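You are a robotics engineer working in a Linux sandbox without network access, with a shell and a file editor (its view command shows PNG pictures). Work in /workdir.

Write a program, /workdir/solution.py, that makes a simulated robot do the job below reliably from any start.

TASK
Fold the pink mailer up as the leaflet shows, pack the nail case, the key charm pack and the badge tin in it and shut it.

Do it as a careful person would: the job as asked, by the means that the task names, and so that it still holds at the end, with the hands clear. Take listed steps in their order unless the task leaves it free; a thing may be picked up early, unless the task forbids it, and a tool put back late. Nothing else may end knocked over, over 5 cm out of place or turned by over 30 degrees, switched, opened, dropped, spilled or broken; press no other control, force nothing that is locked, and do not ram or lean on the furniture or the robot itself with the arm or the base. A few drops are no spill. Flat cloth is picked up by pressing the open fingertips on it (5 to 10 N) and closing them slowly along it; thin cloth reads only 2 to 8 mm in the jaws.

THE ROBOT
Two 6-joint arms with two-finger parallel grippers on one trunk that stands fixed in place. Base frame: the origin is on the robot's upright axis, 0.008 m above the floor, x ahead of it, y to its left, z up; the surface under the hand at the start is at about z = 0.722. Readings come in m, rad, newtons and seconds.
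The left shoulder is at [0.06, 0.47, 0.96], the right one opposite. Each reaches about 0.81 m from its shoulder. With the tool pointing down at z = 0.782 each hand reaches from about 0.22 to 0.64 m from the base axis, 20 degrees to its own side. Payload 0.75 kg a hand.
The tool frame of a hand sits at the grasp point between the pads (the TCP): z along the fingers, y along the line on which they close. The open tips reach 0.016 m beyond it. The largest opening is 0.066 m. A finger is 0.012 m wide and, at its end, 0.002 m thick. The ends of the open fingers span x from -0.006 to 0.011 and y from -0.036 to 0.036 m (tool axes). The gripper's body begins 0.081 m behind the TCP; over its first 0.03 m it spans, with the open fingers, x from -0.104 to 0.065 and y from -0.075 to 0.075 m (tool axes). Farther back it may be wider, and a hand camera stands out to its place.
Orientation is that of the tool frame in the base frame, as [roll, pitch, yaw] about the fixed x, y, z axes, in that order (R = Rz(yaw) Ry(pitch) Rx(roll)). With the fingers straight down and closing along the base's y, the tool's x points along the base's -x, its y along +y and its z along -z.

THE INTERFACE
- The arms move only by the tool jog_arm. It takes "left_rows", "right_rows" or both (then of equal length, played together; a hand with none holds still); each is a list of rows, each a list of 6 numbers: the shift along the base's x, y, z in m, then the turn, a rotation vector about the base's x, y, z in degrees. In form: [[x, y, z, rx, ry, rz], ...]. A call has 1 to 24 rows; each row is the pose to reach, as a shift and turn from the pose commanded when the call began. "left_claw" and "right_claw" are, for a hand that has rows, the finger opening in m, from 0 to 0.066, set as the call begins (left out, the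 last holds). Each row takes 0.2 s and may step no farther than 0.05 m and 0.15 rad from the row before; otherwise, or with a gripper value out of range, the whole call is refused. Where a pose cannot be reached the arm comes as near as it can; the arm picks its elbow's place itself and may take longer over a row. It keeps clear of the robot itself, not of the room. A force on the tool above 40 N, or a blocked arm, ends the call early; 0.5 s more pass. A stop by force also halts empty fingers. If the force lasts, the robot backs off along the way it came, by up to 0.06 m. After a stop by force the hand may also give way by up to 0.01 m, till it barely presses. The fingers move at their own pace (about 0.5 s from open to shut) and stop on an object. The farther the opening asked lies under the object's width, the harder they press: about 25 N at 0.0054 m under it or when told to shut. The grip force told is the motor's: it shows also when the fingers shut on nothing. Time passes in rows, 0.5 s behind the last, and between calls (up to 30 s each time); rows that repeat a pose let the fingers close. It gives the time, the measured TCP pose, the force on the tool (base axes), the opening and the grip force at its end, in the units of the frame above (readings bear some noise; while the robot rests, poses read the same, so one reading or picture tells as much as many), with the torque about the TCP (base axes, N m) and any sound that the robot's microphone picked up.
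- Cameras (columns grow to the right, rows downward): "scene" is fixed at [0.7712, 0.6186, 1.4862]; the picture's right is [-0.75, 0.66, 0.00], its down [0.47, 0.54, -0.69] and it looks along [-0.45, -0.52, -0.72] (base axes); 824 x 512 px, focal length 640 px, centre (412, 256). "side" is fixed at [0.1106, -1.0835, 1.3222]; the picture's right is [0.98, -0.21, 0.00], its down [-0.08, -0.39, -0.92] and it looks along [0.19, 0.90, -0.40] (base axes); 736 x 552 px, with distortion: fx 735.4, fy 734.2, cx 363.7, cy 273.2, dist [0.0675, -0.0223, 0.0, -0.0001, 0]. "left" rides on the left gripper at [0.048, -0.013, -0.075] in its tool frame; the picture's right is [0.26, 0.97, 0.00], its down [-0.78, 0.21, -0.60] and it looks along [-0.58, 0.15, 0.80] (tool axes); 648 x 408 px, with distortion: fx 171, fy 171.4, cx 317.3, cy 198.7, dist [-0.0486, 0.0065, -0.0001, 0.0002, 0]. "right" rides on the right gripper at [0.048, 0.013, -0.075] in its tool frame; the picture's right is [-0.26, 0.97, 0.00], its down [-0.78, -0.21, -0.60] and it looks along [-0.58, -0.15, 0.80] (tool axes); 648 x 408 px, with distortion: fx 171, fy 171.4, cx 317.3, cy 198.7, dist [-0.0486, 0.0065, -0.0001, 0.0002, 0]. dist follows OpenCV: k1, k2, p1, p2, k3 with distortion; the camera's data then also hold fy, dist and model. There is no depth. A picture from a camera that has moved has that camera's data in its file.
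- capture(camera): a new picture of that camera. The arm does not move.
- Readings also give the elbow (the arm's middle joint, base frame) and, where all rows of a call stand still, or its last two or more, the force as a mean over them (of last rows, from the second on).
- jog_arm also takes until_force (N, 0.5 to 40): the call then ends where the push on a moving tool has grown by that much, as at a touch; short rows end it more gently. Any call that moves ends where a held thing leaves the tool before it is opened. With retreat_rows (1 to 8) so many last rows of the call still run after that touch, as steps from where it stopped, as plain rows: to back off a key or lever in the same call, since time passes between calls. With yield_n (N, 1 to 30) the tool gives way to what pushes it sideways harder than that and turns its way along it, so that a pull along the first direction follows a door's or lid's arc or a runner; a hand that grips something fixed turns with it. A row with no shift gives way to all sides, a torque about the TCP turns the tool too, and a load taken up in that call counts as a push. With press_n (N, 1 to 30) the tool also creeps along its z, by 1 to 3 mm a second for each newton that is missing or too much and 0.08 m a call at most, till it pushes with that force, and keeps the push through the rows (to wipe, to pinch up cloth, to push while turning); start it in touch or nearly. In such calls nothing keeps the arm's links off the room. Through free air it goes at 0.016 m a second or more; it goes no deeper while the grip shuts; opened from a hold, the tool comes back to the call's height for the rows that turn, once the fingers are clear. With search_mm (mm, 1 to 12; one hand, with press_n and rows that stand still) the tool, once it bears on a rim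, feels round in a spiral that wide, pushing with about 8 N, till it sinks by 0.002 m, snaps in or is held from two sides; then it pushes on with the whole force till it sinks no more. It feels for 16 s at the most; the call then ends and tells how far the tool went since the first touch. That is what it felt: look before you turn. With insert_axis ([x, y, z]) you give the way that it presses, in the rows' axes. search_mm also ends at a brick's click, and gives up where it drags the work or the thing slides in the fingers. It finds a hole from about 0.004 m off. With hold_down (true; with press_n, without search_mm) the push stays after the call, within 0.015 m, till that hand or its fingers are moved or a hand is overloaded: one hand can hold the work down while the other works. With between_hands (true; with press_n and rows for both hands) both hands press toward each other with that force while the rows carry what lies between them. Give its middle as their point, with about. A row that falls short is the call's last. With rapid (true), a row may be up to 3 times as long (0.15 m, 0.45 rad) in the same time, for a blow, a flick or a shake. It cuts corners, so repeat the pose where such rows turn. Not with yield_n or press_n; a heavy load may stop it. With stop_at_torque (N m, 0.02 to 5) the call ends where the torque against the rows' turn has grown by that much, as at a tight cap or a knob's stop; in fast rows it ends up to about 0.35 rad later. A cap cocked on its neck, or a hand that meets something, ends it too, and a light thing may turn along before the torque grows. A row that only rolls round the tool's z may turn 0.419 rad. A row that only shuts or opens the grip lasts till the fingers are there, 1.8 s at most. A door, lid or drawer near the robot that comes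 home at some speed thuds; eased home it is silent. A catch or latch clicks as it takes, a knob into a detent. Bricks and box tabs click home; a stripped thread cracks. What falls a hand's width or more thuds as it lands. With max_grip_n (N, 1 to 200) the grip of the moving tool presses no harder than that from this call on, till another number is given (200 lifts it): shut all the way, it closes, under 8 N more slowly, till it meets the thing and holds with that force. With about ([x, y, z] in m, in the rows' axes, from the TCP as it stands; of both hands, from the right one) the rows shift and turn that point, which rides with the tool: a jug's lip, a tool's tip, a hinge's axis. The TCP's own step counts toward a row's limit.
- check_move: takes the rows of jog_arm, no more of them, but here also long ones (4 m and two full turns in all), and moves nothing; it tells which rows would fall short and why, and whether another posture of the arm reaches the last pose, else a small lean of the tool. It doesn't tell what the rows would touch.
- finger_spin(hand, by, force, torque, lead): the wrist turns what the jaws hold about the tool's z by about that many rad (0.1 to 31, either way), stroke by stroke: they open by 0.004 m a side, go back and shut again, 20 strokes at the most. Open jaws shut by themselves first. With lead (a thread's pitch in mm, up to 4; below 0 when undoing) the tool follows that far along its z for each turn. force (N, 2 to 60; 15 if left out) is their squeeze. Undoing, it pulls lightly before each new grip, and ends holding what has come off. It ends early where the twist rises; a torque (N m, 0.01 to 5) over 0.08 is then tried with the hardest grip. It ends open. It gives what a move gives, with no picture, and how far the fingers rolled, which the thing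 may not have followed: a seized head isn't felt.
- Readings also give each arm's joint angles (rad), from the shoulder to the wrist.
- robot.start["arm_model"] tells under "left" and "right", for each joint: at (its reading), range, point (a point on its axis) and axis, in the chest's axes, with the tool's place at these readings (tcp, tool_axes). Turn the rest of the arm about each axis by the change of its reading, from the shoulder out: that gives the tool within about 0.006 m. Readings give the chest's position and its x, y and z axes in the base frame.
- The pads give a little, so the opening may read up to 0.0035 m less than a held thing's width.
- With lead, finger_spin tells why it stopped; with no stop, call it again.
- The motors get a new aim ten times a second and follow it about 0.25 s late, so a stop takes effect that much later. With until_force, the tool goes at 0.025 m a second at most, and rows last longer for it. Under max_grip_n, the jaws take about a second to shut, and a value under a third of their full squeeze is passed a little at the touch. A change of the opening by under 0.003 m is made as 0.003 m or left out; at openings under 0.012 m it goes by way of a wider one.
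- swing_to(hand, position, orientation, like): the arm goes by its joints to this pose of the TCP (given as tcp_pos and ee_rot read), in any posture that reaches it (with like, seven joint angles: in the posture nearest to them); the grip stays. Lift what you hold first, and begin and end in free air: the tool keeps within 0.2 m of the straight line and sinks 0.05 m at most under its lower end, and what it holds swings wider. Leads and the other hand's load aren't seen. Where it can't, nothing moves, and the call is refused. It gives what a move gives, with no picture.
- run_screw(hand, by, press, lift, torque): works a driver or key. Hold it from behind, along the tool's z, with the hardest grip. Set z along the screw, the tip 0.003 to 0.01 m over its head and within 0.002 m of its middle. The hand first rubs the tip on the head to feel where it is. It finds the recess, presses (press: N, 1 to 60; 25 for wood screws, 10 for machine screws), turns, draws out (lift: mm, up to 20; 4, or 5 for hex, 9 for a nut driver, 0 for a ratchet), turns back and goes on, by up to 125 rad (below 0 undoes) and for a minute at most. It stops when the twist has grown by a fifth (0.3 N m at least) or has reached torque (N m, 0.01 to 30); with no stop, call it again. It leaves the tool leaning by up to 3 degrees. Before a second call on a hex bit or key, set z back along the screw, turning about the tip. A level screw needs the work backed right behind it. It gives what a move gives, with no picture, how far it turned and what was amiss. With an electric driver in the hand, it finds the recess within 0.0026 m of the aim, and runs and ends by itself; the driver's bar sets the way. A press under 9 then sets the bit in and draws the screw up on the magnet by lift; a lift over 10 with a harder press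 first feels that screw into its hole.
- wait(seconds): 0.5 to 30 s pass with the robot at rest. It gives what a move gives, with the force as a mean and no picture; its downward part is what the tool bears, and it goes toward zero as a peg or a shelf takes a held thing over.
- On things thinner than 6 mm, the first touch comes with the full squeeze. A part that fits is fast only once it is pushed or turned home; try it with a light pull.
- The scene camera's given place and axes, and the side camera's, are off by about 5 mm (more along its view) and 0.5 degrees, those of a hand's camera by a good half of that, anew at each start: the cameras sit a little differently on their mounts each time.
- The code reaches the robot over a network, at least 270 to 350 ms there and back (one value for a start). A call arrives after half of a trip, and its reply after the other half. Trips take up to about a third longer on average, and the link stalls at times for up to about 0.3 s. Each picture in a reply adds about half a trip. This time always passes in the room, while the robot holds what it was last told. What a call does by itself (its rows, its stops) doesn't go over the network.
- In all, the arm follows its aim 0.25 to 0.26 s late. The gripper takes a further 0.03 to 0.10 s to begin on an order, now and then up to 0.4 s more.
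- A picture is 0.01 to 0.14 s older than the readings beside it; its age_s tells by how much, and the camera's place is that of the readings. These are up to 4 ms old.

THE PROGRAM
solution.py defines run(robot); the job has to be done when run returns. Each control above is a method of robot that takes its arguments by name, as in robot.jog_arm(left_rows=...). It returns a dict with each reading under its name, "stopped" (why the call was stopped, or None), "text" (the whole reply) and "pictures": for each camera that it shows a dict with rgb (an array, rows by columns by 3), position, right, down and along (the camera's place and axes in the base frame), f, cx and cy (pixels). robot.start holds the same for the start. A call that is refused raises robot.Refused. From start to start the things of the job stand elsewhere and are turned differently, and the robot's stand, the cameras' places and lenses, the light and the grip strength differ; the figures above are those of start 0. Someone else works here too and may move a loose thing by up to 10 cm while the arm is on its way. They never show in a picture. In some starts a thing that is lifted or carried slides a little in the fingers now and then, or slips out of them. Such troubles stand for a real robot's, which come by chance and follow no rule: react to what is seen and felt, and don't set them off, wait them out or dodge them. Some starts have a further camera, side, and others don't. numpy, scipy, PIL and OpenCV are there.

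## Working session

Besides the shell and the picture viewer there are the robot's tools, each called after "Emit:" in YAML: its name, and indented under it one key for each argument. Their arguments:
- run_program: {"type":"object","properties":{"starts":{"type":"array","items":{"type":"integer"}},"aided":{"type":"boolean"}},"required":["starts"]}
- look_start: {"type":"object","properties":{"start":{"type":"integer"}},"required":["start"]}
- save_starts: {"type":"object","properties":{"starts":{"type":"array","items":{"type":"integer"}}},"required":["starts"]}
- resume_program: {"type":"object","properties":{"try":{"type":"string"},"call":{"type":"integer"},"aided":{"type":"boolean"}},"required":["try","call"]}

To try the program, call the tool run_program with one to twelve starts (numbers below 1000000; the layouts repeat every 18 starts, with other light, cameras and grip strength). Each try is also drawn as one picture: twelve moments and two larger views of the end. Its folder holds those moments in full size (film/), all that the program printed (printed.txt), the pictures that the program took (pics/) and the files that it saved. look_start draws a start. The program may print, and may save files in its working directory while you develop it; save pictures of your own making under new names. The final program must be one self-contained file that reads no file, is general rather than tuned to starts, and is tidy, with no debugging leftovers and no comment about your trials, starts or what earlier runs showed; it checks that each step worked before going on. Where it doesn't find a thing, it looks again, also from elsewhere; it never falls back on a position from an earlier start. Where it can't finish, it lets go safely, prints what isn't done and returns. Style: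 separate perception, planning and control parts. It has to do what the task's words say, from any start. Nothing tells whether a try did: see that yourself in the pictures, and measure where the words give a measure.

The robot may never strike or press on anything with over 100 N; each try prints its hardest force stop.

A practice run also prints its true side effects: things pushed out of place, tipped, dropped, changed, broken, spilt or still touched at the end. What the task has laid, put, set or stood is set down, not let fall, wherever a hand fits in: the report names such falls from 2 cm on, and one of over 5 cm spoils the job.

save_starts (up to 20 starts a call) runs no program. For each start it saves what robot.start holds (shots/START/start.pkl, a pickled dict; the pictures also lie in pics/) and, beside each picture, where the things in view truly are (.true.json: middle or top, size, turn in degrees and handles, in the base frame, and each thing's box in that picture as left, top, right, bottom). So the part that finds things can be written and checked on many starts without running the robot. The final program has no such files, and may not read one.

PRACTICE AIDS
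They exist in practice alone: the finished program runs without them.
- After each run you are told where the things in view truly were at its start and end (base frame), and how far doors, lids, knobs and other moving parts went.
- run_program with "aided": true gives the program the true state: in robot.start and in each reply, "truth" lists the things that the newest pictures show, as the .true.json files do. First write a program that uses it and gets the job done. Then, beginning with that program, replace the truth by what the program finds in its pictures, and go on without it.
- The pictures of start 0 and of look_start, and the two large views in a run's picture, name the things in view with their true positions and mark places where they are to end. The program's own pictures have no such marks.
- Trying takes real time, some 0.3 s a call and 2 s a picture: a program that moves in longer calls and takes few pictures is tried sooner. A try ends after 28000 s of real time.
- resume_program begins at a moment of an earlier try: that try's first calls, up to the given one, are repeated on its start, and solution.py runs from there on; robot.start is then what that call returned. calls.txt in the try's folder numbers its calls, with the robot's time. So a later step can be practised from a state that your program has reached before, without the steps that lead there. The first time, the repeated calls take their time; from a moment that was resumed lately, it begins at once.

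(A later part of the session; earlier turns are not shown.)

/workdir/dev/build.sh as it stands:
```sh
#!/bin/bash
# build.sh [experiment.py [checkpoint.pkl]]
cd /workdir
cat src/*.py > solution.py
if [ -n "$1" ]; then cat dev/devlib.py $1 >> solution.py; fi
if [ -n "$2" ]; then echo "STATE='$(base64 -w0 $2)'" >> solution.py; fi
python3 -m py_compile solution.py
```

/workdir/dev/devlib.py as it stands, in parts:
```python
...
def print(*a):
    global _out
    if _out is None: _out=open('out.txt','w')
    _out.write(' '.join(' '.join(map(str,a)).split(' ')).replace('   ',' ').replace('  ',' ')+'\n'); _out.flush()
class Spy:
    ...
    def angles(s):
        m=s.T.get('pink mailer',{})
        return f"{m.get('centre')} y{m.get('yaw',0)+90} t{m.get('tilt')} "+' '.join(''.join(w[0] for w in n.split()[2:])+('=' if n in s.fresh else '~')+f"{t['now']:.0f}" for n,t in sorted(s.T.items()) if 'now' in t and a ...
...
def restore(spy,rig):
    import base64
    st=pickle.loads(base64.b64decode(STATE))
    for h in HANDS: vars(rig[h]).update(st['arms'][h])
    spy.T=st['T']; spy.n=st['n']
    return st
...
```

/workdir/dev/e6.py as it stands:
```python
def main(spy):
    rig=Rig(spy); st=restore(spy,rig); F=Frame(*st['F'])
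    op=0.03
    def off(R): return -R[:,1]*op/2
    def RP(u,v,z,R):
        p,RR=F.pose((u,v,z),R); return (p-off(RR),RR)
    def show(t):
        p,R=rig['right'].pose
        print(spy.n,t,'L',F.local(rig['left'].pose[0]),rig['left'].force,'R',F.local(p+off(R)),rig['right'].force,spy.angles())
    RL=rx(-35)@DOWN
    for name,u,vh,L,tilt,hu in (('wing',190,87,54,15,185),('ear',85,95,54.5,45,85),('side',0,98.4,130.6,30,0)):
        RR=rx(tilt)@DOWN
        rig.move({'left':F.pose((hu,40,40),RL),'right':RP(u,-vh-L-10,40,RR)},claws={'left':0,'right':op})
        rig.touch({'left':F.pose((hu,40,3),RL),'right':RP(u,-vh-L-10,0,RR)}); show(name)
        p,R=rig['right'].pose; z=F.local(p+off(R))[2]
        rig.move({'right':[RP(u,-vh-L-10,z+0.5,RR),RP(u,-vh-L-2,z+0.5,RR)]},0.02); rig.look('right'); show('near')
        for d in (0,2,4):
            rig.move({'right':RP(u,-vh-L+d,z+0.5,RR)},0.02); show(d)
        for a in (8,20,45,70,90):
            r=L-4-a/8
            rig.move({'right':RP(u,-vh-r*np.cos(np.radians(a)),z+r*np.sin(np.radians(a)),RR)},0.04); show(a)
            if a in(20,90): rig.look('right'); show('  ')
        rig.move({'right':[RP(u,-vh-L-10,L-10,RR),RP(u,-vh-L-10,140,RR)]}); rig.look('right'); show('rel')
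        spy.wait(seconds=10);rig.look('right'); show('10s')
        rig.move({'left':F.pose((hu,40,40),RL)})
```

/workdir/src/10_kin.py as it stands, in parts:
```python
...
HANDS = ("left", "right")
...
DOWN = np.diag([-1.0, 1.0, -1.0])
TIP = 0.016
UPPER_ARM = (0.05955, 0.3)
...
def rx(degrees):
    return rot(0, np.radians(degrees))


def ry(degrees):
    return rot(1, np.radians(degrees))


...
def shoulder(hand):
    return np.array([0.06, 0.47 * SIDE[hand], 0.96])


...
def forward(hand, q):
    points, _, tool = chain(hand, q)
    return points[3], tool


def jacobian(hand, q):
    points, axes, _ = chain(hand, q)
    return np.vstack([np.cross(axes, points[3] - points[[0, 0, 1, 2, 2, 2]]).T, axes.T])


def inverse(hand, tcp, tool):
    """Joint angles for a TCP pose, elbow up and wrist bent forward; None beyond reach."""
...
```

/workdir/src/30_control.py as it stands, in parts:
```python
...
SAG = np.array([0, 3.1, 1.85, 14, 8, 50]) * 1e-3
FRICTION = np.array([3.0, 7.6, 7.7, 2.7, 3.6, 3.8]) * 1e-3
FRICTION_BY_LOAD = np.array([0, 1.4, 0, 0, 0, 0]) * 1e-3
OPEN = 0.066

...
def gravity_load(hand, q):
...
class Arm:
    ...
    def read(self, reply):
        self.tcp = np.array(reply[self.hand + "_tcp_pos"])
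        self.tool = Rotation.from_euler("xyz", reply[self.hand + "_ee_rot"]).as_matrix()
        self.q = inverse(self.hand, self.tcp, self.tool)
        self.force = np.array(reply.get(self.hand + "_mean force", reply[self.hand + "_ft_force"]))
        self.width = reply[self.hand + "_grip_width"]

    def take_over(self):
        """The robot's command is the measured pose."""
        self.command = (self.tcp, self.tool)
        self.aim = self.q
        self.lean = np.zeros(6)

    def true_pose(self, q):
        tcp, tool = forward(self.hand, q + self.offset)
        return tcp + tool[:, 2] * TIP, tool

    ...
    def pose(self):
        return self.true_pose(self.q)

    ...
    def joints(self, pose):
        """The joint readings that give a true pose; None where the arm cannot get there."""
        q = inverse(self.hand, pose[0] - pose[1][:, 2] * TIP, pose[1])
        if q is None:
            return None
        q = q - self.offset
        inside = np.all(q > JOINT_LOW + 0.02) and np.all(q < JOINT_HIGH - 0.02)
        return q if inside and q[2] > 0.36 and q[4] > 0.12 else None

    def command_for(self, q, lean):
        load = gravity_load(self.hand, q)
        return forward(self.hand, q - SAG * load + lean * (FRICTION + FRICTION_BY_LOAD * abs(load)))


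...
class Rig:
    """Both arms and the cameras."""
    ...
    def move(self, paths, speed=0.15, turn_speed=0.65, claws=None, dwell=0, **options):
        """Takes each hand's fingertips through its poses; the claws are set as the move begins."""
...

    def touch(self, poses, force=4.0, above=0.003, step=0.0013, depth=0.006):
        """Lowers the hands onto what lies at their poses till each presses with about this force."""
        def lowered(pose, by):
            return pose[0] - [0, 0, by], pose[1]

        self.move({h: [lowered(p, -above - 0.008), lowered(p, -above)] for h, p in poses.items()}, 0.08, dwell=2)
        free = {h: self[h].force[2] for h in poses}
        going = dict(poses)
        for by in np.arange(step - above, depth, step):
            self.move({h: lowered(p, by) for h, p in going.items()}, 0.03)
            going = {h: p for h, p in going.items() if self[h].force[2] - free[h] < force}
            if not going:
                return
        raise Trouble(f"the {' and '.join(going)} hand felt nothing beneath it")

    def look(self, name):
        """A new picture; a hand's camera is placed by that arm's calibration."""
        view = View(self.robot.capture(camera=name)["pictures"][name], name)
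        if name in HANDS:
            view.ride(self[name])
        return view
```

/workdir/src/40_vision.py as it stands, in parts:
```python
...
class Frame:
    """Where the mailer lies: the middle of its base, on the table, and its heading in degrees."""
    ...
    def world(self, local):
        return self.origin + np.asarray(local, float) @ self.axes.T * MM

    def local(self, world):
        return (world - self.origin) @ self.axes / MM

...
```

Emit:
resume_program:
  try: "007_start11"
  call: 29
  aided: true

```text
start 11: the program ran to its end; ended at 65 s after 1 calls; force stops 0; side effects: none; picture: runs/008_start11/film.png
truly, at the start (base frame, m): pink mailer middle [0.329, -0.038, 0.727], turned -92.0 degrees; nail case middle [0.423, -0.422, 0.734], turned -85.0 degrees; pink mailer inside top [0.333, -0.038, 0.728], turned -92.0 degrees; key charm pack middle [0.515, -0.44, 0.734], turned -65.0 degrees; badge tin middle [0.293, 0.294, 0.734], turned 176.0 degrees; pink mailer left outer wall middle [0.334, 0.092, 0.727], turned to -0.0 degrees (shut 90.0, open 0.0); pink mailer left wall top middle [0.335, 0.127, 0.727], turned to 0.0 degrees (shut 90.0, open 0.0); pink mailer left back ear middle [0.423, 0.08, 0.727], turned to 0.0 degrees (shut 90.0, open 0.0); pink mailer left front ear middle [0.245, 0.087, 0.727], turned to -0.0 degrees (shut 90.0, open 0.0); pink mailer left inner wall middle [0.336, 0.161, 0.727], turned to 0.0 degrees (shut 90.0, open 0.0); pink mailer back wall middle [0.42, -0.041, 0.727], turned to -0.0 degrees (shut 90.0, open 0.0); pink mailer right inner wall middle [0.323, -0.237, 0.727], turned to 0.0 degrees (shut 90.0, open 0.0); pink mailer front wall middle [0.239, -0.034, 0.727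], turned to 0.0 degrees (shut 90.0, open 0.0); pink mailer right wall top middle [0.324, -0.202, 0.727], turned to 0.0 degrees (shut 90.0, open 0.0); pink mailer right back ear middle [0.414, -0.162, 0.727], turned to 0.0 degrees (shut 90.0, open 0.0); pink mailer left lid wing middle [0.513, 0.066, 0.727], turned to 0.0 degrees (shut 90.0, open 0.0)
truly, at the end (base frame, m): pink mailer middle [0.329, -0.038, 0.727], turned -92.0 degrees; nail case middle [0.423, -0.422, 0.734], turned -85.0 degrees; pink mailer inside top [0.333, -0.038, 0.728], turned -92.0 degrees; key charm pack middle [0.515, -0.44, 0.734], turned -65.0 degrees; badge tin middle [0.293, 0.294, 0.734], turned 176.0 degrees; pink mailer right lid wing middle [0.506, -0.154, 0.727], turned to 0.0 degrees (shut 90.0, open 0.0); pink mailer lid middle [0.509, -0.044, 0.727], turned to -0.0 degrees (shut 90.0, open 0.0); pink mailer left lid wing middle [0.513, 0.066, 0.727], turned to 0.0 degrees (shut 90.0, open 0.0); pink mailer tuck flap middle [0.594, -0.047, 0.727], turned to -0.0 degrees (shut 90.0, open 0.0); pink mailer back wall middle [0.42, -0.041, 0.727], turned to -0.0 degrees (shut 90.0, open 0.0); pink mailer right back ear middle [0.414, -0.162, 0.727], turned to 0.0 degrees (shut 90.0, open 0.0); pink mailer left back ear middle [0.423, 0.08, 0.727], turned to 0.0 degrees (shut 90.0, open 0.0); pink mailer right outer wall middle [0.325, -0.167, 0.727], turned to -0.0 degrees (shut 90.0, open 0.0); pink mailer right wall top middle [0.324, -0.202, 0.727], turned to 0.0 degrees (shut 90.0, open 0.0); pink mailer right inner wall middle [0.323, -0.237, 0.727], turned to 0.0 degrees (shut 90.0, open 0.0); pink mailer left outer wall middle [0.334, 0.092, 0.727], turned to -0.0 degrees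 (shut 90.0, open 0.0)
truly, parts that move: pink mailer left outer wall turns from 90 (shut) to 0 (open) degrees: -0 at the start, -0 to -0 on the way, -0 at the end; pink mailer left wall top turns from 90 (shut) to 0 (open) degrees: 0 at the start, 0 to 0 on the way, 0 at the end; pink mailer left back ear turns from 90 (shut) to 0 (open) degrees: 0 at the start, 0 to 0 on the way, 0 at the end; pink mailer left front ear turns from 90 (shut) to 0 (open) degrees: -0 at the start, -0 to -0 on the way, -0 at the end; pink mailer left inner wall turns from 90 (shut) to 0 (open) degrees: 0 at the start, 0 to 0 on the way, 0 at the end; pink mailer back wall turns from 90 (shut) to 0 (open) degrees: -0 at the start, -0 to -0 on the way, -0 at the end; pink mailer right inner wall turns from 90 (shut) to 0 (open) degrees: 0 at the start, 0 to 0 on the way, 0 at the end; pink mailer front wall turns from 90 (shut) to 0 (open) degrees: 0 at the start, 0 to 0 on the way, 0 at the end
```

```bash
cd /workdir; d=$(ls -d runs/* | tail -1); cat $d/out.txt
```

```text
Traceback (most recent call last):
 File "solution.py", line 539, in run
 try: main(spy)
  ~~~~^^^^^
 File "solution.py", line 555, in main
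 rig.touch({'left':F.pose((hu,40,3),RL),'right':RP(u,-vh-L-10,0,RR)}); show(name)
 ~~~~~~~~~^^^^^^^^^^^^^^^^^^^^^^^^^^^^^^^^^^^^^^^^^^^^^^^^^^^^^^^^^^^
 File "solution.py", line 331, in touch
 self.move({h: [lowered(p, -above - 0.008), lowered(p, -above)] for h, p in poses.items()}, 0.08, dwell=2)
 ~~~~~~~~~^^^^^^^^^^^^^^^^^^^^^^^^^^^^^^^^^^^^^^^^^^^^^^^^^^^^^^^^^^^^^^^^^^^^^^^^^^^^^^^^^^^^^^^^^^^^^^^^
 File "solution.py", line 309, in move
 rows = {h: r + r[-1:] * dwell for h, r in self.sample(paths, speed, turn_speed).items()}
        ~~~~~~~~~~~^^^^^^^^^^^^^^^^^^^^^^^^^^
 File "solution.py", line 292, in sample
 raise Trouble(f"the {h} hand cannot reach {np.round(goal[h][0], 3)}")
<run_path>.Trouble: the left hand cannot reach [ 0.5 -0. 0.7]
```

```bash
cd /workdir && sed -i 's/RL=rx(-35)@DOWN/RL=rx(-35)@ry(-15)@DOWN/; s/15,185)/15,160)/' dev/e6.py && dev/build.sh dev/e6.py runs/007_start11/ck_cal.pkl && python3 - <<'E'
exec(open('/workdir/src/10_kin.py').read())
# max horizontal tip distance from the shoulder vs lean toward the shoulder
for z in (0.73,0.79,0.9):
  out=[]
  for lean in (-30,-15,0,15,30,45,60):
    R=ry(-lean)@DOWN;best=0
    for r in np.arange(0.3,0.9,0.002):
        q=inverse('left',shoulder('left')*[1,1,0]+[r,0,z]-R[:,2]*TIP,R)
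        if q is not None and q[1]<1.19 and q[2]>0.36: best=r
    out.append((lean,round(float(best),3)))
  print(z,out)
E
```

```text
0.73 [(-30, 0.474), (-15, 0.534), (0, 0.592), (15, 0.646), (30, 0.69), (45, 0.72), (60, 0.728)]
0.79 [(-30, 0.49), (-15, 0.544), (0, 0.6), (15, 0.654), (30, 0.704), (45, 0.742), (60, 0.762)]
0.9 [(-30, 0.482), (-15, 0.528), (0, 0.582), (15, 0.64), (30, 0.698), (45, 0.748), (60, 0.786)]
```

Emit:
resume_program:
  try: "007_start11"
  call: 29
  aided: true

```text
start 11: the program ran to its end; ended at 73 s after 8 calls; force stops 0; side effects: order box lid is still touched; picture: runs/009_start11/film.png
truly, at the start (base frame, m): pink mailer middle [0.329, -0.038, 0.727], turned -92.0 degrees; nail case middle [0.423, -0.422, 0.734], turned -85.0 degrees; pink mailer inside top [0.333, -0.038, 0.728], turned -92.0 degrees; key charm pack middle [0.515, -0.44, 0.734], turned -65.0 degrees; badge tin middle [0.293, 0.294, 0.734], turned 176.0 degrees; pink mailer left outer wall middle [0.334, 0.092, 0.727], turned to -0.0 degrees (shut 90.0, open 0.0); pink mailer left wall top middle [0.335, 0.127, 0.727], turned to 0.0 degrees (shut 90.0, open 0.0); pink mailer left back ear middle [0.423, 0.08, 0.727], turned to 0.0 degrees (shut 90.0, open 0.0); pink mailer left front ear middle [0.245, 0.087, 0.727], turned to -0.0 degrees (shut 90.0, open 0.0); pink mailer left inner wall middle [0.336, 0.161, 0.727], turned to 0.0 degrees (shut 90.0, open 0.0); pink mailer back wall middle [0.42, -0.041, 0.727], turned to -0.0 degrees (shut 90.0, open 0.0); pink mailer right inner wall middle [0.323, -0.237, 0.727], turned to 0.0 degrees (shut 90.0, open 0.0); pink mailer front wall middle [0.239, -0.034, 0.727], turned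 to 0.0 degrees (shut 90.0, open 0.0); pink mailer right wall top middle [0.324, -0.202, 0.727], turned to 0.0 degrees (shut 90.0, open 0.0); pink mailer right back ear middle [0.414, -0.162, 0.727], turned to 0.0 degrees (shut 90.0, open 0.0); pink mailer left lid wing middle [0.513, 0.066, 0.727], turned to 0.0 degrees (shut 90.0, open 0.0)
truly, at the end (base frame, m): pink mailer middle [0.331, -0.038, 0.727], turned -92.0 degrees; nail case middle [0.423, -0.422, 0.734], turned -85.0 degrees; pink mailer inside top [0.335, -0.039, 0.728], turned -92.0 degrees; key charm pack middle [0.515, -0.44, 0.734], turned -65.0 degrees; badge tin middle [0.293, 0.294, 0.734], turned 176.0 degrees; pink mailer right lid wing middle [0.506, -0.156, 0.727], turned to 0.0 degrees (shut 90.0, open 0.0); pink mailer lid middle [0.51, -0.045, 0.727], turned to 0.0 degrees (shut 90.0, open 0.0); pink mailer left lid wing middle [0.515, 0.065, 0.727], turned to 0.0 degrees (shut 90.0, open 0.0); pink mailer back wall middle [0.421, -0.042, 0.727], turned to -0.0 degrees (shut 90.0, open 0.0); pink mailer left back ear middle [0.424, 0.079, 0.727], turned to 0.0 degrees (shut 90.0, open 0.0); pink mailer right back ear middle [0.415, -0.163, 0.727], turned to 0.0 degrees (shut 90.0, open 0.0); pink mailer tuck flap middle [0.595, -0.049, 0.727], turned to 0.0 degrees (shut 90.0, open 0.0); pink mailer left outer wall middle [0.336, 0.091, 0.727], turned to 0.0 degrees (shut 90.0, open 0.0); pink mailer right outer wall middle [0.326, -0.168, 0.727], turned to 0.0 degrees (shut 90.0, open 0.0); pink mailer right wall top middle [0.324, -0.203, 0.727], turned to -0.0 degrees (shut 90.0, open 0.0); pink mailer left wall top middle [0.337, 0.126, 0.727], turned to -0.0 degrees (shut 90.0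, open 0.0)
truly, parts that move: pink mailer left outer wall turns from 90 (shut) to 0 (open) degrees: -0 at the start, -0 to -0 on the way, 0 at the end; pink mailer left wall top turns from 90 (shut) to 0 (open) degrees: 0 at the start, 0 to 0 on the way, -0 at the end; pink mailer left back ear turns from 90 (shut) to 0 (open) degrees: 0 at the start, 0 to 0 on the way, 0 at the end; pink mailer left front ear turns from 90 (shut) to 0 (open) degrees: -0 at the start, -0 to -0 on the way, -0 at the end; pink mailer left inner wall turns from 90 (shut) to 0 (open) degrees: 0 at the start, 0 to 0 on the way, 0 at the end; pink mailer back wall turns from 90 (shut) to 0 (open) degrees: -0 at the start, -0 to -0 on the way, -0 at the end; pink mailer right inner wall turns from 90 (shut) to 0 (open) degrees: 0 at the start, 0 to 0 on the way, 0 at the end; pink mailer front wall turns from 90 (shut) to 0 (open) degrees: 0 at the start, 0 to 0 on the way, 0 at the end
```

```bash
cd /workdir; d=$(ls -d runs/* | tail -1); cat $d/out.txt
```

```text
Traceback (most recent call last):
 File "solution.py", line 539, in run
 try: main(spy)
  ~~~~^^^^^
 File "solution.py", line 555, in main
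 rig.touch({'left':F.pose((hu,40,3),RL),'right':RP(u,-vh-L-10,0,RR)}); show(name)
 ~~~~~~~~~^^^^^^^^^^^^^^^^^^^^^^^^^^^^^^^^^^^^^^^^^^^^^^^^^^^^^^^^^^^
 File "solution.py", line 339, in touch
 raise Trouble(f"the {' and '.join(going)} hand felt nothing beneath it")
<run_path>.Trouble: the left and right hand felt nothing beneath it
```

```bash
cd /workdir; cat > dev/showlog.py <<'E'
import sys,pickle,numpy as np
np.set_printoptions(precision=1,suppress=True,linewidth=200)
L=pickle.load(open(sys.argv[1]+'/log.pkl','rb'))
a,b=int(sys.argv[2]),int(sys.argv[3])
for i,(k,kw,r) in enumerate(L):
    if a<=i<=b and 'left_tcp_pos' in r:
        s=f'{i} '
        for h in ('left','right'):
            s+=f"| {len(kw.get(h+'_rows',[]))} {np.array(kw[h+'_rows'][-1][:3])*1000 if h+'_rows' in kw else ''} {np.array(r[h+'_tcp_pos'])*1000} F{np.array(r.get(h+'_mean force',r[h+'_ft_force']))} "
        print(' '.join(s.split()))
E
python3 dev/showlog.py runs/009_start11 0 9;python3 dev/showlog.py runs/007_start11 33 40 | cut -d'|' -f1,2
```

```text
0 | 0 [329.4 361. 995.8] F[ 9.1 -5.2 -0.9] | 0 [ 329.5 -359.5 993.2] F[-0.2 1.5 -8.6]
1 | 16 [ 156.8 -363.7 -220.6] [481.8 2.7 776.2] F[-12.8 12.1 6.2] | 16 [ 191.4 177.7 -210.1] [ 518.8 -186.9 790.9] F[-15.9 -7.8 4.1]
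2 | 5 [ -0.2 -0.7 -34. ] [482.9 0.2 741.4] F[-12.4 11.7 7.7] | 5 [ 0.7 -0.6 -37.8] [ 519.5 -186.5 752.3] F[-15.3 -8.3 5.5]
3 | 1 [-0. -0. -1.3] [482.8 0.6 740.7] F[-11.2 10.4 6.8] | 1 [ 0.6 0.3 -0.8] [ 522. -185.8 752.9] F[-5.4 -3.7 5.5]
4 | 1 [-0. -0. -1.3] [482.7 0.4 739.6] F[-11.1 10. 7.7] | 1 [ 0. -0. -1.3] [ 522.7 -185.1 752.9] F[-2. -1.5 5.9]
5 | 1 [-0. -0. -1.3] [483.2 -0.4 739.3] F[-13.7 12.1 8.8] | 1 [ 0. -0. -1.3] [ 522.4 -185. 752.1] F[-3.9 -2.8 5.7]
6 | 1 [-0. -0. -1.3] [483.3 -0.5 739.2] F[-11.8 11.8 10. ] | 1 [ 0. -0. -1.3] [ 522.5 -185.4 750.7] F[-4.4 -2.2 5.2]
7 | 1 [-0. -0. -1.3] [483.7 -0.9 739.1] F[-13.8 12. 10.1] | 1 [ 0. -0. -1.3] [ 522.1 -185.4 749.6] F[-9.3 -4.7 7.1]
8 | 1 [-0. -0. -1.3] [484.2 -1.2 739.2] F[-10.7 10.9 11.1] | 1 [ 0. -0. -1.3] [ 522.2 -185.2 749.6] F[-5.8 -3.7 7.7]
33 | 1 [-0. -0.1 -2. ] [333.3 213.1 742.7] F[-8.6 4.9 7.7] 
34 | 1 [-0. -0. -1.] [333.7 213. 741.7] F[-7.9 5.6 7.9] 
35 | 1 [-0. -0. -1.] [333.7 213. 739.8] F[-7.3 6. 7.8] 
36 | 1 [-0. -0. -1.] [333.8 212.8 739.5] F[-7.1 6.1 8.2] 
37 | 1 [-0. -0. -1.] [333.9 212.7 739.4] F[-9.2 8.1 12.8] 
38 | 1 [-0. -0.1 -2. ] [334. 212.7 739.4] F[-16.2 12.9 21.9] 
39 | 1 [-0. -0.1 -2. ] [334.1 212.7 739.3] F[-19.1 17.1 28.1] 
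40 | 1 [-0. -0.1 -3. ] [334.5 210.1 741.4] F[ 0.1 -0.8 1.3] 
```

```bash
cd /workdir; cat > dev/a6.py <<'E'
import sys,pickle,glob
for f in ('10_kin','30_control'): exec(open(f'src/{f}.py').read())
np.set_printoptions(precision=2,suppress=True,linewidth=200)
S=[]
for run in glob.glob('runs/006*'):
  L=pickle.load(open(run+'/log.pkl','rb'))
  for h in HANDS:
    for e in [e for e in L if 'seq' in e and h in e['seq']][:45]:
        r=e['r'];q=inverse(h,np.array(r[h+'_tcp_pos']),Rotation.from_euler('xyz',r[h+'_ee_rot']).as_matrix())
        S.append((jacobian(h,q),q-inverse(h,*e['cmd'][h])-SAG*gravity_load(h,q),np.r_[r[h+'_ft_force'],r[h+'_torque']]))
for w in (0.003,0.01,0.03,0.05,0.1,1):
    W=np.diag([1,1,1,w,w,w])
    A=np.vstack([(W@np.linalg.solve(W@J@J.T@W+1e-4*np.eye(6),W@J)*d)[:3] for J,d,F in S]);y=np.hstack([F[:3] for J,d,F in S])
    k=np.linalg.lstsq(A,y,rcond=None)[0];print(w,k,(y-A@k).std(),y.std())
T=np.array([J.T@F for J,d,F in S]);D=np.array([d for J,d,F in S])
for j in range(6):
    k=np.linalg.lstsq(D,T[:,j],rcond=None)[0];print(j,k,(T[:,j]-D@k).std(),T[:,j].std())
E
python3 dev/a6.py
```

```text
0.003 [141.63  98.01 519.22 291.22 163.86 295.98] 3.158992377891548 6.988621487837147
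0.01 [ 98.52 116.84 391.07 150.16 160.97  51.34] 2.603577357940369 6.988621487837147
0.03 [ 73.32 126.47 233.77  22.02  60.37  -3.83] 2.2595687849382813 6.988621487837147
0.05 [ 71.99 124.96 210.54  10.2   43.06  -6.02] 2.2562156472574895 6.988621487837147
0.1 [ 71.17 123.83 199.59   6.26  35.78  -6.61] 2.266168668139606 6.988621487837147
1 [ 70.73 123.43 195.7    4.9   33.52  -6.72] 2.271937820123867 6.988621487837147
0 [105.64  -6.47  22.91  31.5   33.29 -14.59] 0.80686319629354 0.9120037606735006
1 [  2.28  59.77 149.49  20.04  -1.95   9.03] 0.5401954524463842 1.2931193450932437
2 [ -5.36 -58.35 376.65 -10.58  60.68   5.83] 1.092198492729362 3.6613083644036406
3 [  4.8    0.92 -14.12   0.13 -11.84  20.6 ] 0.42311164127679307 0.45789254725585354
4 [-11.15 -72.36 154.09 -16.62  63.56  -0.52] 0.5615659645868927 2.004158183610563
5 [0.2  0.18 0.61 9.48 0.64 4.6 ] 0.042272202619895734 0.05547297116155331
```

```bash
cd /workdir; python3 - <<'E'
import re
s=open('/workdir/src/30_control.py').read()
a=s.index('    def touch(');b=s.index('    def look(')
s=s[:a]+'''    def press(self, forces, **options):
        """Leans the hands down on what they touch with so many newtons, till they are told 0."""
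        for hand, force in forces.items():
            arm = self[hand]
            arm.push = np.array([0, 0, -force])
            arm.lean = np.tanh(arm.push_torque(arm.aim) / 0.4)
        self.move({hand: self[hand].aimed for hand in forces}, dwell=2, **options)

'''+s[b:]
s=s.replace("        self.lean = np.zeros(6)\n","        self.lean = np.zeros(6)\n        self.push = np.zeros(3)\n")
s=s.replace('''    def command_for(self, q, lean):
        load = gravity_load(self.hand, q)
        return forward(self.hand, q - SAG * load + lean * (FRICTION + FRICTION_BY_LOAD * abs(load)))
''','''    def push_torque(self, q):
        lever = forward(self.hand, q)[1][:, 2] * TIP
        return jacobian(self.hand, q).T @ np.r_[self.push, np.cross(lever, self.push)]

    def command_for(self, q, lean):
        load = gravity_load(self.hand, q)
        lead = lean * (FRICTION + FRICTION_BY_LOAD * abs(load)) - SAG * load
        if self.push.any():
            lead = lead + self.push_torque(q) / STIFFNESS
        return forward(self.hand, q + lead)
''')
s=s.replace("OPEN = 0.066","STIFFNESS = np.array([150, 265, 260, 100, 150, 50])\nOPEN = 0.066")
open('/workdir/src/30_control.py','w').write(s)
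s=open('dev/e6.py').read()
s=s.replace("rig.touch({'left':F.pose((hu,40,3),RL),'right':RP(u,-vh-L-10,0,RR)}); show(name)","""rig.move({'left':F.pose((hu,40,10),RL),'right':RP(u,-vh-L-10,7,RR)},0.08)
        rig.move({'left':F.pose((hu,40,3),RL),'right':RP(u,-vh-L-10,0,RR)},0.02); show(name)
        rig.press({'left':8,'right':3}); show('pressed'); rig['right'].push*=0""").replace("        rig.move({'left':F.pose((hu,40,40),RL)})","        rig['left'].push*=0;rig.move({'left':F.pose((hu,40,40),RL)})")
open('dev/e6.py','w').write(s)
E
dev/build.sh dev/e6.py runs/007_start11/ck_cal.pkl
```

```text
(no output)
```

Emit:
resume_program:
  try: "007_start11"
  call: 29
  aided: true

```text
start 11: the program ran to its end; ended at 144 s after 47 calls; force stops 1, the hardest at 43 N; side effects: order box is still touched; picture: runs/010_start11/film.png
truly, at the start (base frame, m): pink mailer middle [0.329, -0.038, 0.727], turned -92.0 degrees; nail case middle [0.423, -0.422, 0.734], turned -85.0 degrees; pink mailer inside top [0.333, -0.038, 0.728], turned -92.0 degrees; key charm pack middle [0.515, -0.44, 0.734], turned -65.0 degrees; badge tin middle [0.293, 0.294, 0.734], turned 176.0 degrees; pink mailer left outer wall middle [0.334, 0.092, 0.727], turned to -0.0 degrees (shut 90.0, open 0.0); pink mailer left wall top middle [0.335, 0.127, 0.727], turned to 0.0 degrees (shut 90.0, open 0.0); pink mailer left back ear middle [0.423, 0.08, 0.727], turned to 0.0 degrees (shut 90.0, open 0.0); pink mailer left front ear middle [0.245, 0.087, 0.727], turned to -0.0 degrees (shut 90.0, open 0.0); pink mailer left inner wall middle [0.336, 0.161, 0.727], turned to 0.0 degrees (shut 90.0, open 0.0); pink mailer back wall middle [0.42, -0.041, 0.727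], turned to -0.0 degrees (shut 90.0, open 0.0); pink mailer right inner wall middle [0.323, -0.237, 0.727], turned to 0.0 degrees (shut 90.0, open 0.0); pink mailer front wall middle [0.239, -0.034, 0.727], turned to 0.0 degrees (shut 90.0, open 0.0); pink mailer right wall top middle [0.324, -0.202, 0.727], turned to 0.0 degrees (shut 90.0, open 0.0); pink mailer right back ear middle [0.414, -0.162, 0.727], turned to 0.0 degrees (shut 90.0, open 0.0); pink mailer left lid wing middle [0.513, 0.066, 0.727], turned to 0.0 degrees (shut 90.0, open 0.0)
truly, at the end (base frame, m): pink mailer middle [0.328, -0.036, 0.727], turned -92.0 degrees; nail case middle [0.423, -0.422, 0.734], turned -85.0 degrees; pink mailer inside top [0.332, -0.036, 0.728], turned -92.0 degrees; key charm pack middle [0.515, -0.44, 0.734], turned -65.0 degrees; badge tin middle [0.293, 0.294, 0.734], turned 176.0 degrees; pink mailer right inner wall middle [0.322, -0.235, 0.727], turned to -0.0 degrees (shut 90.0, open 0.0); pink mailer right wall top middle [0.323, -0.201, 0.727], turned to 0.0 degrees (shut 90.0, open 0.0); pink mailer left outer wall middle [0.333, 0.094, 0.727], turned to 0.0 degrees (shut 90.0, open 0.0); pink mailer front wall middle [0.238, -0.033, 0.727], turned to 0.0 degrees (shut 90.0, open 0.0); pink mailer back wall middle [0.419, -0.039, 0.727], turned to 0.0 degrees (shut 90.0, open 0.0); pink mailer right outer wall middle [0.324, -0.166, 0.727], turned to 0.0 degrees (shut 90.0, open 0.0); pink mailer left front ear middle [0.243, 0.088, 0.727], turned to 0.0 degrees (shut 90.0, open 0.0); pink mailer left wall top middle [0.334, 0.129, 0.727], turned to -0.0 degrees (shut 90.0, open 0.0); pink mailer left back ear middle [0.421, 0.082, 0.727], turned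 to 0.0 degrees (shut 90.0, open 0.0); pink mailer right back ear middle [0.414, -0.16, 0.727], turned to 0.1 degrees (shut 90.0, open 0.0); pink mailer right front ear middle [0.235, -0.154, 0.727], turned to 0.0 degrees (shut 90.0, open 0.0)
truly, parts that move: pink mailer left outer wall turns from 90 (shut) to 0 (open) degrees: -0 at the start, -0 to -0 on the way, 0 at the end; pink mailer left wall top turns from 90 (shut) to 0 (open) degrees: 0 at the start, 0 to 0 on the way, -0 at the end; pink mailer left back ear turns from 90 (shut) to 0 (open) degrees: 0 at the start, 0 to 0 on the way, 0 at the end; pink mailer left front ear turns from 90 (shut) to 0 (open) degrees: -0 at the start, -0 to -0 on the way, 0 at the end; pink mailer left inner wall turns from 90 (shut) to 0 (open) degrees: 0 at the start, 0 to 0 on the way, -0 at the end; pink mailer back wall turns from 90 (shut) to 0 (open) degrees: -0 at the start, -0 to -0 on the way, 0 at the end; pink mailer right inner wall turns from 90 (shut) to 0 (open) degrees: 0 at the start, 0 to 0 on the way, -0 at the end; pink mailer front wall turns from 90 (shut) to 0 (open) degrees: 0 at the start, 0 to 0 on the way, 0 at the end
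```

```bash
cd /workdir; d=$(ls -d runs/* | tail -1); cat $d/out.txt
```

```text
32 wing L [160.3 38.5 6.2] [-10.8 10.6 8.4] R [ 193.5 -149.2 3.2] [-2. -1.5 4.3] [0.329, -0.038, 0.727] y-2.0 t0 
33 pressed L [160.1 38.4 5.6] [ 0.5 -1.6 10.9] R [ 191.1 -150.1 0.6] [2.9 1.5 6.3] [0.329, -0.037, 0.727] y-2.0 t0 
35 near L [160.1 38.5 5.6] [-2.4 0.1 12.1] R [ 190.7 -142.8 3.1] [-18.7 -8.7 4.3] [0.329, -0.037, 0.727] y-2.0 t0 
36 0 L [160.1 38.5 5.6] [-2.9 0.9 11.2] R [ 191. -141.1 3.2] [-18.1 -10.6 4.7] [0.329, -0.037, 0.727] y-2.0 t0 
37 2 L [160.1 38.5 5.6] [-2.8 0.6 12. ] R [ 191.4 -139.8 3.5] [-17.6 -10.8 5.1] [0.329, -0.037, 0.727] y-2.0 t0 
38 4 L [160.1 38.5 5.6] [-2.8 0.5 11.4] R [ 191.7 -139.4 3.6] [-18.7 -10.8 6. ] [0.329, -0.037, 0.727] y-2.0 t0 
39 8 L [160. 38.5 5.6] [-2.5 1.2 10.8] R [ 190.1 -135.9 7.9] [-3. -2.1 -8.8] [0.329, -0.037, 0.727] y-2.0 t0 
40 20 L [160. 38.5 5.6] [-2.6 1.1 12.5] R [ 189.3 -131.2 17.1] [-2.2 -1.3 -8.1] [0.329, -0.037, 0.727] y-2.0 t0 
41 L [160. 38.5 5.6] [-2.6 1.1 12.5] R [ 189.3 -131.2 17.1] [-2.2 -1.3 -8.1] [0.329, -0.037, 0.727] y-2.0 t0 
42 45 L [160. 38.5 5.6] [-2.1 1.3 11.9] R [ 189.3 -118.8 31.7] [-2.4 -2. -9.1] [0.329, -0.037, 0.727] y-2.0 t0 
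43 70 L [160. 38.5 5.6] [-2. 1.1 11.7] R [ 190.3 -101.5 40.8] [-18.7 -12.7 2.7] [0.329, -0.037, 0.727] y-2.0 t0 
44 90 L [160. 38.5 5.6] [-2.4 1.3 11.5] R [190.3 -87.8 40.7] [-20.9 -12.7 3.1] [0.329, -0.037, 0.727] y-2.0 t0 
45 L [160. 38.5 5.6] [-2.4 1.3 11.5] R [190.3 -87.8 40.7] [-20.9 -12.7 3.1] [0.329, -0.037, 0.727] y-2.0 t0 
47 rel L [160. 38.6 5.6] [-2.9 0.6 12.9] R [ 192.6 -152.3 137.7] [-1.5 -0.6 -9. ] [0.329, -0.037, 0.727] y-2.0 t0 
49 10s L [160. 38.6 5.6] [-2.9 0.6 12.9] R [ 192.6 -152.3 137.7] [-1.5 -0.6 -9. ] [0.329, -0.037, 0.727] y-2.0 t0 
53 ear L [83.4 37.4 5.8] [-8.9 8.2 8.7] R [ 87.2 -161.1 1.5] [-12.1 -5.2 10.4] [0.328, -0.037, 0.727] y-2.0 t0 
54 pressed L [83.6 37.7 5.5] [ 2.2 -3.7 7.3] R [ 87.2 -161.2 1.3] [ 3.2 -1.6 9.3] [0.328, -0.037, 0.727] y-2.0 t0 
56 near L [83.6 37.7 5.5] [ 2.7 -5. 7.2] R [ 85.6 -151.5 2.5] [-11.2 -5.5 8.2] [0.328, -0.037, 0.727] y-2.0 t0 
57 0 L [83.6 37.7 5.5] [ 2.3 -4.1 8.2] R [ 85.6 -149.5 2.8] [-10.3 -5.3 7.3] [0.328, -0.037, 0.727] y-2.0 t0 
58 2 L [83.6 37.8 5.5] [ 3. -3.7 7.8] R [ 87.2 -148.9 2.3] [-11.4 -7.3 7.8] [0.328, -0.037, 0.727] y-2.0 t0 
59 4 L [83.6 37.8 5.4] [ 2.4 -4.5 8.6] R [ 87.5 -148.8 1.8] [-10.5 -7.9 7. ] [0.328, -0.037, 0.727] y-2.0 t0 
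60 8 L [83.6 37.8 5.4] [ 2.7 -4.7 9.2] R [ 85.9 -145.2 6.8] [ 8.9 3.4 -12.3] [0.328, -0.037, 0.727] y-2.0 t0 
61 20 L [83.6 37.8 5.4] [ 1.8 -4.5 7.9] R [ 83.8 -141.5 15.6] [ 2.1 -0.3 -10.1] [0.328, -0.037, 0.727] y-2.0 t0 
62 L [83.6 37.8 5.4] [ 1.8 -4.5 7.9] R [ 83.8 -141.5 15.6] [ 2.1 -0.3 -10.1] [0.328, -0.037, 0.727] y-2.0 t0 
63 45 L [83.6 37.8 5.4] [ 2.8 -4.9 8.3] R [ 85.1 -127.9 32.2] [-2.9 -2.2 -9.2] [0.328, -0.037, 0.727] y-2.0 t0 
64 70 L [83.6 37.9 5.4] [ 3.1 -5.8 8.4] R [ 83.3 -109.7 38.9] [-2.8 -2.5 -9.5] [0.328, -0.037, 0.727] y-2.0 t0 
65 90 L [83.6 37.9 5.4] [ 2.7 -4.3 8. ] R [ 84.6 -95.4 41.1] [-12. -7.6 6.1] [0.328, -0.037, 0.727] y-2.0 t0 
66 L [83.6 37.9 5.4] [ 2.7 -4.3 8. ] R [ 84.6 -95.4 41.1] [-12. -7.6 6.1] [0.328, -0.037, 0.727] y-2.0 t0 
68 rel L [83.6 37.9 5.4] [ 2.8 -4.6 8.9] R [ 85.9 -159.3 138.6] [-1.8 0.3 -8.2] [0.328, -0.037, 0.727] y-2.0 t0 
70 10s L [83.6 37.9 5.4] [ 2.8 -4.6 8.9] R [ 85.9 -159.3 138.6] [-1.8 0.3 -8.2] [0.328, -0.037, 0.727] y-2.0 t0 
74 side L [-0.4 38.8 5.4] [-4.9 9.2 11.3] R [ 1. -240.4 0.6] [-10.2 -6. 10.7] [0.328, -0.036, 0.727] y-2.0 t0 
75 pressed L [-0.2 39.1 5.1] [ 0.7 -5.1 6.2] R [ 1.3 -240.3 0.3] [ 5.7 -1.6 9.3] [0.329, -0.036, 0.727] y-2.0 t0 
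NOTE 76 ['stopped in row 4 (right hand): the force on the tool passed its limit at 43 N (the readings are from after the stop); the commanded pose is now the measured one']
Traceback (most recent call last):
 File "solution.py", line 541, in run
 try: main(spy)
  ~~~~^^^^^
 File "solution.py", line 561, in main
 rig.move({'right':[RP(u,-vh-L-10,z+0.5,RR),RP(u,-vh-L-2,z+0.5,RR)]},0.02); rig.look('right'); show('near')
 ~~~~~~~~^^^^^^^^^^^^^^^^^^^^^^^^^^^^^^^^^^^^^^^^^^^^^^^^^^^^^^^^^^^^^^^^^
 File "solution.py", line 333, in move
 raise Trouble(self.reply["stopped"] or "a hand fell short of its path")
<run_path>.Trouble: stopped in row 4 (right hand): the force on the tool passed its limit at 43 N (the readings are from after the stop); the commanded pose is now the measured one
```

```bash
cd /workdir; python3 - <<'E'
s=open('src/10_kin.py').read().replace("TIP = 0.016","TIP = np.array([0.0033, 0, 0.016])");open('src/10_kin.py','w').write(s)
s=open('src/30_control.py').read().replace("tool[:, 2] * TIP","tool @ TIP").replace("pose[1][:, 2] * TIP","pose[1] @ TIP").replace("[1][:, 2] * TIP","[1] @ TIP");open('src/30_control.py','w').write(s)
E
cat > dev/e6.py <<'E'
def main(spy):
    rig=Rig(spy); st=restore(spy,rig); F=Frame(*st['F'])
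    def off(R): return -R[:,1]*op/2
    def RP(u,v,z,R):
        p,RR=F.pose((u,v,z),R); return (p-off(RR),RR)
    def show(t):
        p,R=rig['right'].pose
        print(spy.n,t,'R',F.local(p+off(R)),rig['right'].force,spy.angles())
    RL=rx(-35)@ry(-15)@DOWN
    c0=np.array(spy.T['pink mailer']['centre'])
    o0=F.origin.copy()
    for name,u,vh,L,tilt,hu in (('wing',190,87,54,12,160),('ear',85,95,54.5,30,85),('side',0,98.4,130.6,30,0)):
      try:
        op=0.04; F.origin=o0+np.array(spy.T['pink mailer']['centre'])-c0
        RR=rx(tilt)@DOWN; e=-vh-L
        rig.move({'left':[F.pose((hu,40,40),RL),F.pose((hu,40,12),RL)],'right':[RP(u,e-3,40,RR),RP(u,e-3,7,RR)]},claws={'left':0,'right':op})
        rig.move({'left':F.pose((hu,40,5),RL),'right':RP(u,e-3,0,RR)},0.02)
        rig.press({'left':8,'right':2}); show(name); rig['right'].push*=0
        p,R=rig['right'].pose; z=F.local(p+off(R))[2]
        if name=='wing':
            op=0.026; rig.move({},claws={'right':op},dwell=2); r0=L-4
        elif name=='ear':
            rig.move({'left':F.pose((hu,33,5),RL)},0.02); r0=L-4; F.origin=F.world((0,-7,0))
        else:
            rig.move({'right':RP(u,e+3,z+2,RR)},0.02); r0=L-3
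        rig.look('right'); show('loaded')
        for a in (6,20,45,70,90):
            r=r0-2-a/8
            rig.move({'right':RP(u,-vh-r*np.cos(np.radians(a)),z+r*np.sin(np.radians(a)),RR)},0.04)
            if a in(6,20,90): rig.look('right')
            show(a)
        rig.move({'right':[RP(u,-vh-L-10,L-10,RR),RP(u,-vh-L-10,140,RR)]}); rig.look('right'); show('rel')
        spy.wait(seconds=10);rig.look('right'); show('10s')
      except Trouble as ex: print(ex)
      rig['left'].push*=0;rig.move({'left':F.pose((hu,40,40),RL),'right':RP(u,-vh-L-10,140,RR)})
E
dev/build.sh dev/e6.py runs/007_start11/ck_cal.pkl
```

```text
(no output)
```

Emit:
resume_program:
  try: "007_start11"
  call: 29
  aided: true

```text
start 11: the program ran to its end; ended at 161 s after 54 calls; force stops 0; side effects: none; picture: runs/011_start11/film.png
truly, at the start (base frame, m): pink mailer middle [0.329, -0.038, 0.727], turned -92.0 degrees; nail case middle [0.423, -0.422, 0.734], turned -85.0 degrees; pink mailer inside top [0.333, -0.038, 0.728], turned -92.0 degrees; key charm pack middle [0.515, -0.44, 0.734], turned -65.0 degrees; badge tin middle [0.293, 0.294, 0.734], turned 176.0 degrees; pink mailer left outer wall middle [0.334, 0.092, 0.727], turned to -0.0 degrees (shut 90.0, open 0.0); pink mailer left wall top middle [0.335, 0.127, 0.727], turned to 0.0 degrees (shut 90.0, open 0.0); pink mailer left back ear middle [0.423, 0.08, 0.727], turned to 0.0 degrees (shut 90.0, open 0.0); pink mailer left front ear middle [0.245, 0.087, 0.727], turned to -0.0 degrees (shut 90.0, open 0.0); pink mailer left inner wall middle [0.336, 0.161, 0.727], turned to 0.0 degrees (shut 90.0, open 0.0); pink mailer back wall middle [0.42, -0.041, 0.727], turned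 to -0.0 degrees (shut 90.0, open 0.0); pink mailer right inner wall middle [0.323, -0.237, 0.727], turned to 0.0 degrees (shut 90.0, open 0.0); pink mailer front wall middle [0.239, -0.034, 0.727], turned to 0.0 degrees (shut 90.0, open 0.0); pink mailer right wall top middle [0.324, -0.202, 0.727], turned to 0.0 degrees (shut 90.0, open 0.0); pink mailer right back ear middle [0.414, -0.162, 0.727], turned to 0.0 degrees (shut 90.0, open 0.0); pink mailer left lid wing middle [0.513, 0.066, 0.727], turned to 0.0 degrees (shut 90.0, open 0.0)
truly, at the end (base frame, m): pink mailer middle [0.333, -0.043, 0.727], turned -89.0 degrees; nail case middle [0.423, -0.422, 0.734], turned -85.0 degrees; pink mailer inside top [0.337, -0.043, 0.728], turned -89.0 degrees; key charm pack middle [0.515, -0.44, 0.734], turned -65.0 degrees; badge tin middle [0.293, 0.294, 0.734], turned 176.0 degrees; pink mailer left outer wall middle [0.33, 0.087, 0.727], turned to 0.0 degrees (shut 90.0, open 0.0); pink mailer back wall middle [0.424, -0.041, 0.727], turned to -0.0 degrees (shut 90.0, open 0.0); pink mailer front wall middle [0.243, -0.045, 0.727], turned to 0.0 degrees (shut 90.0, open 0.0); pink mailer left back ear middle [0.42, 0.08, 0.727], turned to 0.0 degrees (shut 90.0, open 0.0); pink mailer left wall top middle [0.329, 0.122, 0.727], turned to -0.0 degrees (shut 90.0, open 0.0); pink mailer left front ear middle [0.241, 0.076, 0.727], turned to 0.0 degrees (shut 90.0, open 0.0); pink mailer left inner wall middle [0.329, 0.156, 0.727], turned to -0.0 degrees (shut 90.0, open 0.0); pink mailer right inner wall middle [0.338, -0.242, 0.727], turned to -0.1 degrees (shut 90.0, open 0.0); pink mailer right wall top middle [0.337, -0.208, 0.727], turned to -0.3 degrees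 (shut 90.0, open 0.0); pink mailer right outer wall middle [0.336, -0.173, 0.727], turned to 0.2 degrees (shut 90.0, open 0.0); pink mailer lid middle [0.513, -0.039, 0.727], turned to -0.0 degrees (shut 90.0, open 0.0)
truly, parts that move: pink mailer left outer wall turns from 90 (shut) to 0 (open) degrees: -0 at the start, -0 to -0 on the way, 0 at the end; pink mailer left wall top turns from 90 (shut) to 0 (open) degrees: 0 at the start, 0 to 0 on the way, -0 at the end; pink mailer left back ear turns from 90 (shut) to 0 (open) degrees: 0 at the start, 0 to 0 on the way, 0 at the end; pink mailer left front ear turns from 90 (shut) to 0 (open) degrees: -0 at the start, -0 to -0 on the way, 0 at the end; pink mailer left inner wall turns from 90 (shut) to 0 (open) degrees: 0 at the start, 0 to 0 on the way, -0 at the end; pink mailer back wall turns from 90 (shut) to 0 (open) degrees: -0 at the start, -0 to -0 on the way, -0 at the end; pink mailer right inner wall turns from 90 (shut) to 0 (open) degrees: 0 at the start, -0.1 to 2.7 on the way, -0.1 at the end; pink mailer front wall turns from 90 (shut) to 0 (open) degrees: 0 at the start, 0 to 0 on the way, 0 at the end
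```

```bash
cd /workdir; d=$(ls -d runs/* | tail -1); cat $d/out.txt
```

```text
32 wing R [ 189.5 -143.8 0.5] [-3.5 -1.5 7. ] [0.329, -0.037, 0.727] y-2.0 t0 
34 loaded R [ 190.4 -140.3 0.5] [-6.4 -5. 6.1] [0.329, -0.037, 0.727] y-2.0 t0 
36 6 R [ 190.4 -140.  3.5] [ 7.1 -0.4 -8.9] [0.329, -0.037, 0.727] y-2.0 t0 rlw=3
38 20 R [ 191.1 -139. 10.8] [-3.4 -5.7 -8.9] [0.33, -0.038, 0.727] y-2.0 t0 rlw=11
39 45 R [ 196. -129.9 28.7] [-3.6 -8.8 -6.3] [0.332, -0.04, 0.727] y0.0 t0 rlw=31
40 70 R [ 200.4 -114. 44.4] [-19.5 -21.4 11.8] [0.333, -0.042, 0.727] y1.0 t0 rlw=53
42 90 R [199.7 -89.5 55. ] [-15.3 -14.3 13.8] [0.334, -0.043, 0.727] y1.0 t0 rlw=82
44 rel R [ 190.4 -151.4 139. ] [-1.6 0.5 -8.9] [0.334, -0.043, 0.727] y1.0 t0 rlw=41
46 10s R [ 190.4 -151.4 139. ] [-1.6 0.5 -8.9] [0.334, -0.043, 0.727] y1.0 t0 rlw=41
50 ear R [ 87.5 -152.9 0.8] [6.2 0.9 6.2] [0.333, -0.042, 0.727] y1.0 t0 rlw=41
52 loaded R [ 87.6 -146.  0.7] [6.3 0.6 5.8] [0.335, -0.045, 0.727] y1.0 t0 rlw=41
54 6 R [ 85.2 -141.4 7.9] [ 6.3 2.8 -8.8] [0.335, -0.046, 0.727] y1.0 t0 rlw=41
56 20 R [ 83.8 -138.8 16.2] [-2.8 -2.3 -9.3] [0.335, -0.046, 0.727] y1.0 t0 rlw=41
57 45 R [ 84.3 -125.9 30. ] [-4. -2.5 -8.6] [0.335, -0.046, 0.727] y1.0 t0 rlw=41
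58 70 R [ 83. -109. 38.1] [-11.5 -7.4 3.4] [0.335, -0.046, 0.727] y1.0 t0 rlw=41
60 90 R [ 84.3 -95.1 38.6] [-12.5 -8.3 4.9] [0.335, -0.046, 0.727] y1.0 t0 rlw=41
62 rel R [ 86.2 -160. 139.4] [-1.6 -0.4 -8.3] [0.335, -0.046, 0.727] y1.0 t0 rlw=41
64 10s R [ 86.2 -160. 139.4] [-1.6 -0.4 -8.3] [0.335, -0.046, 0.727] y1.0 t0 rlw=41
68 side R [ 3. -232.4 0.4] [ 6.6 -1. 7.5] [0.334, -0.045, 0.727] y1.0 t0 rlw~41
70 loaded R [ 0.6 -229.  1. ] [-2.7 -6.7 -8.2] [0.334, -0.045, 0.727] y1.0 t0 rlw~41
72 6 R [ 0.5 -227.8 10.9] [-3.4 -7.6 -8.6] [0.334, -0.045, 0.727] y1.0 t0 riw=3 rlw~41 row=2 rwt=3
74 20 R [ -0.2 -214.7 41.5] [ -3.3 -1.9 -10.4] [0.334, -0.044, 0.727] y1.0 t0 rlw~41
75 45 R [ -0.9 -184.9 84.4] [-1.4 -1.3 -9.8] [0.334, -0.044, 0.727] y1.0 t0 rlw~41
76 70 R [ -0.3 -138.4 110. ] [-6.8 -5.5 -3.8] [0.334, -0.044, 0.727] y1.0 t0 rlw~41
78 90 R [ 1.7 -98.8 115.7] [-10.3 -9.2 1.2] [0.334, -0.044, 0.727] y1.0 t0 rlw~41
80 rel R [ -0.8 -240.6 139.2] [ -0.4 1.7 -10.6] [0.334, -0.044, 0.727] y1.0 t0 rlw~41
82 10s R [ -0.8 -240.6 139.2] [ -0.4 1.7 -10.6] [0.334, -0.044, 0.727] y1.0 t0 rlw~41
```

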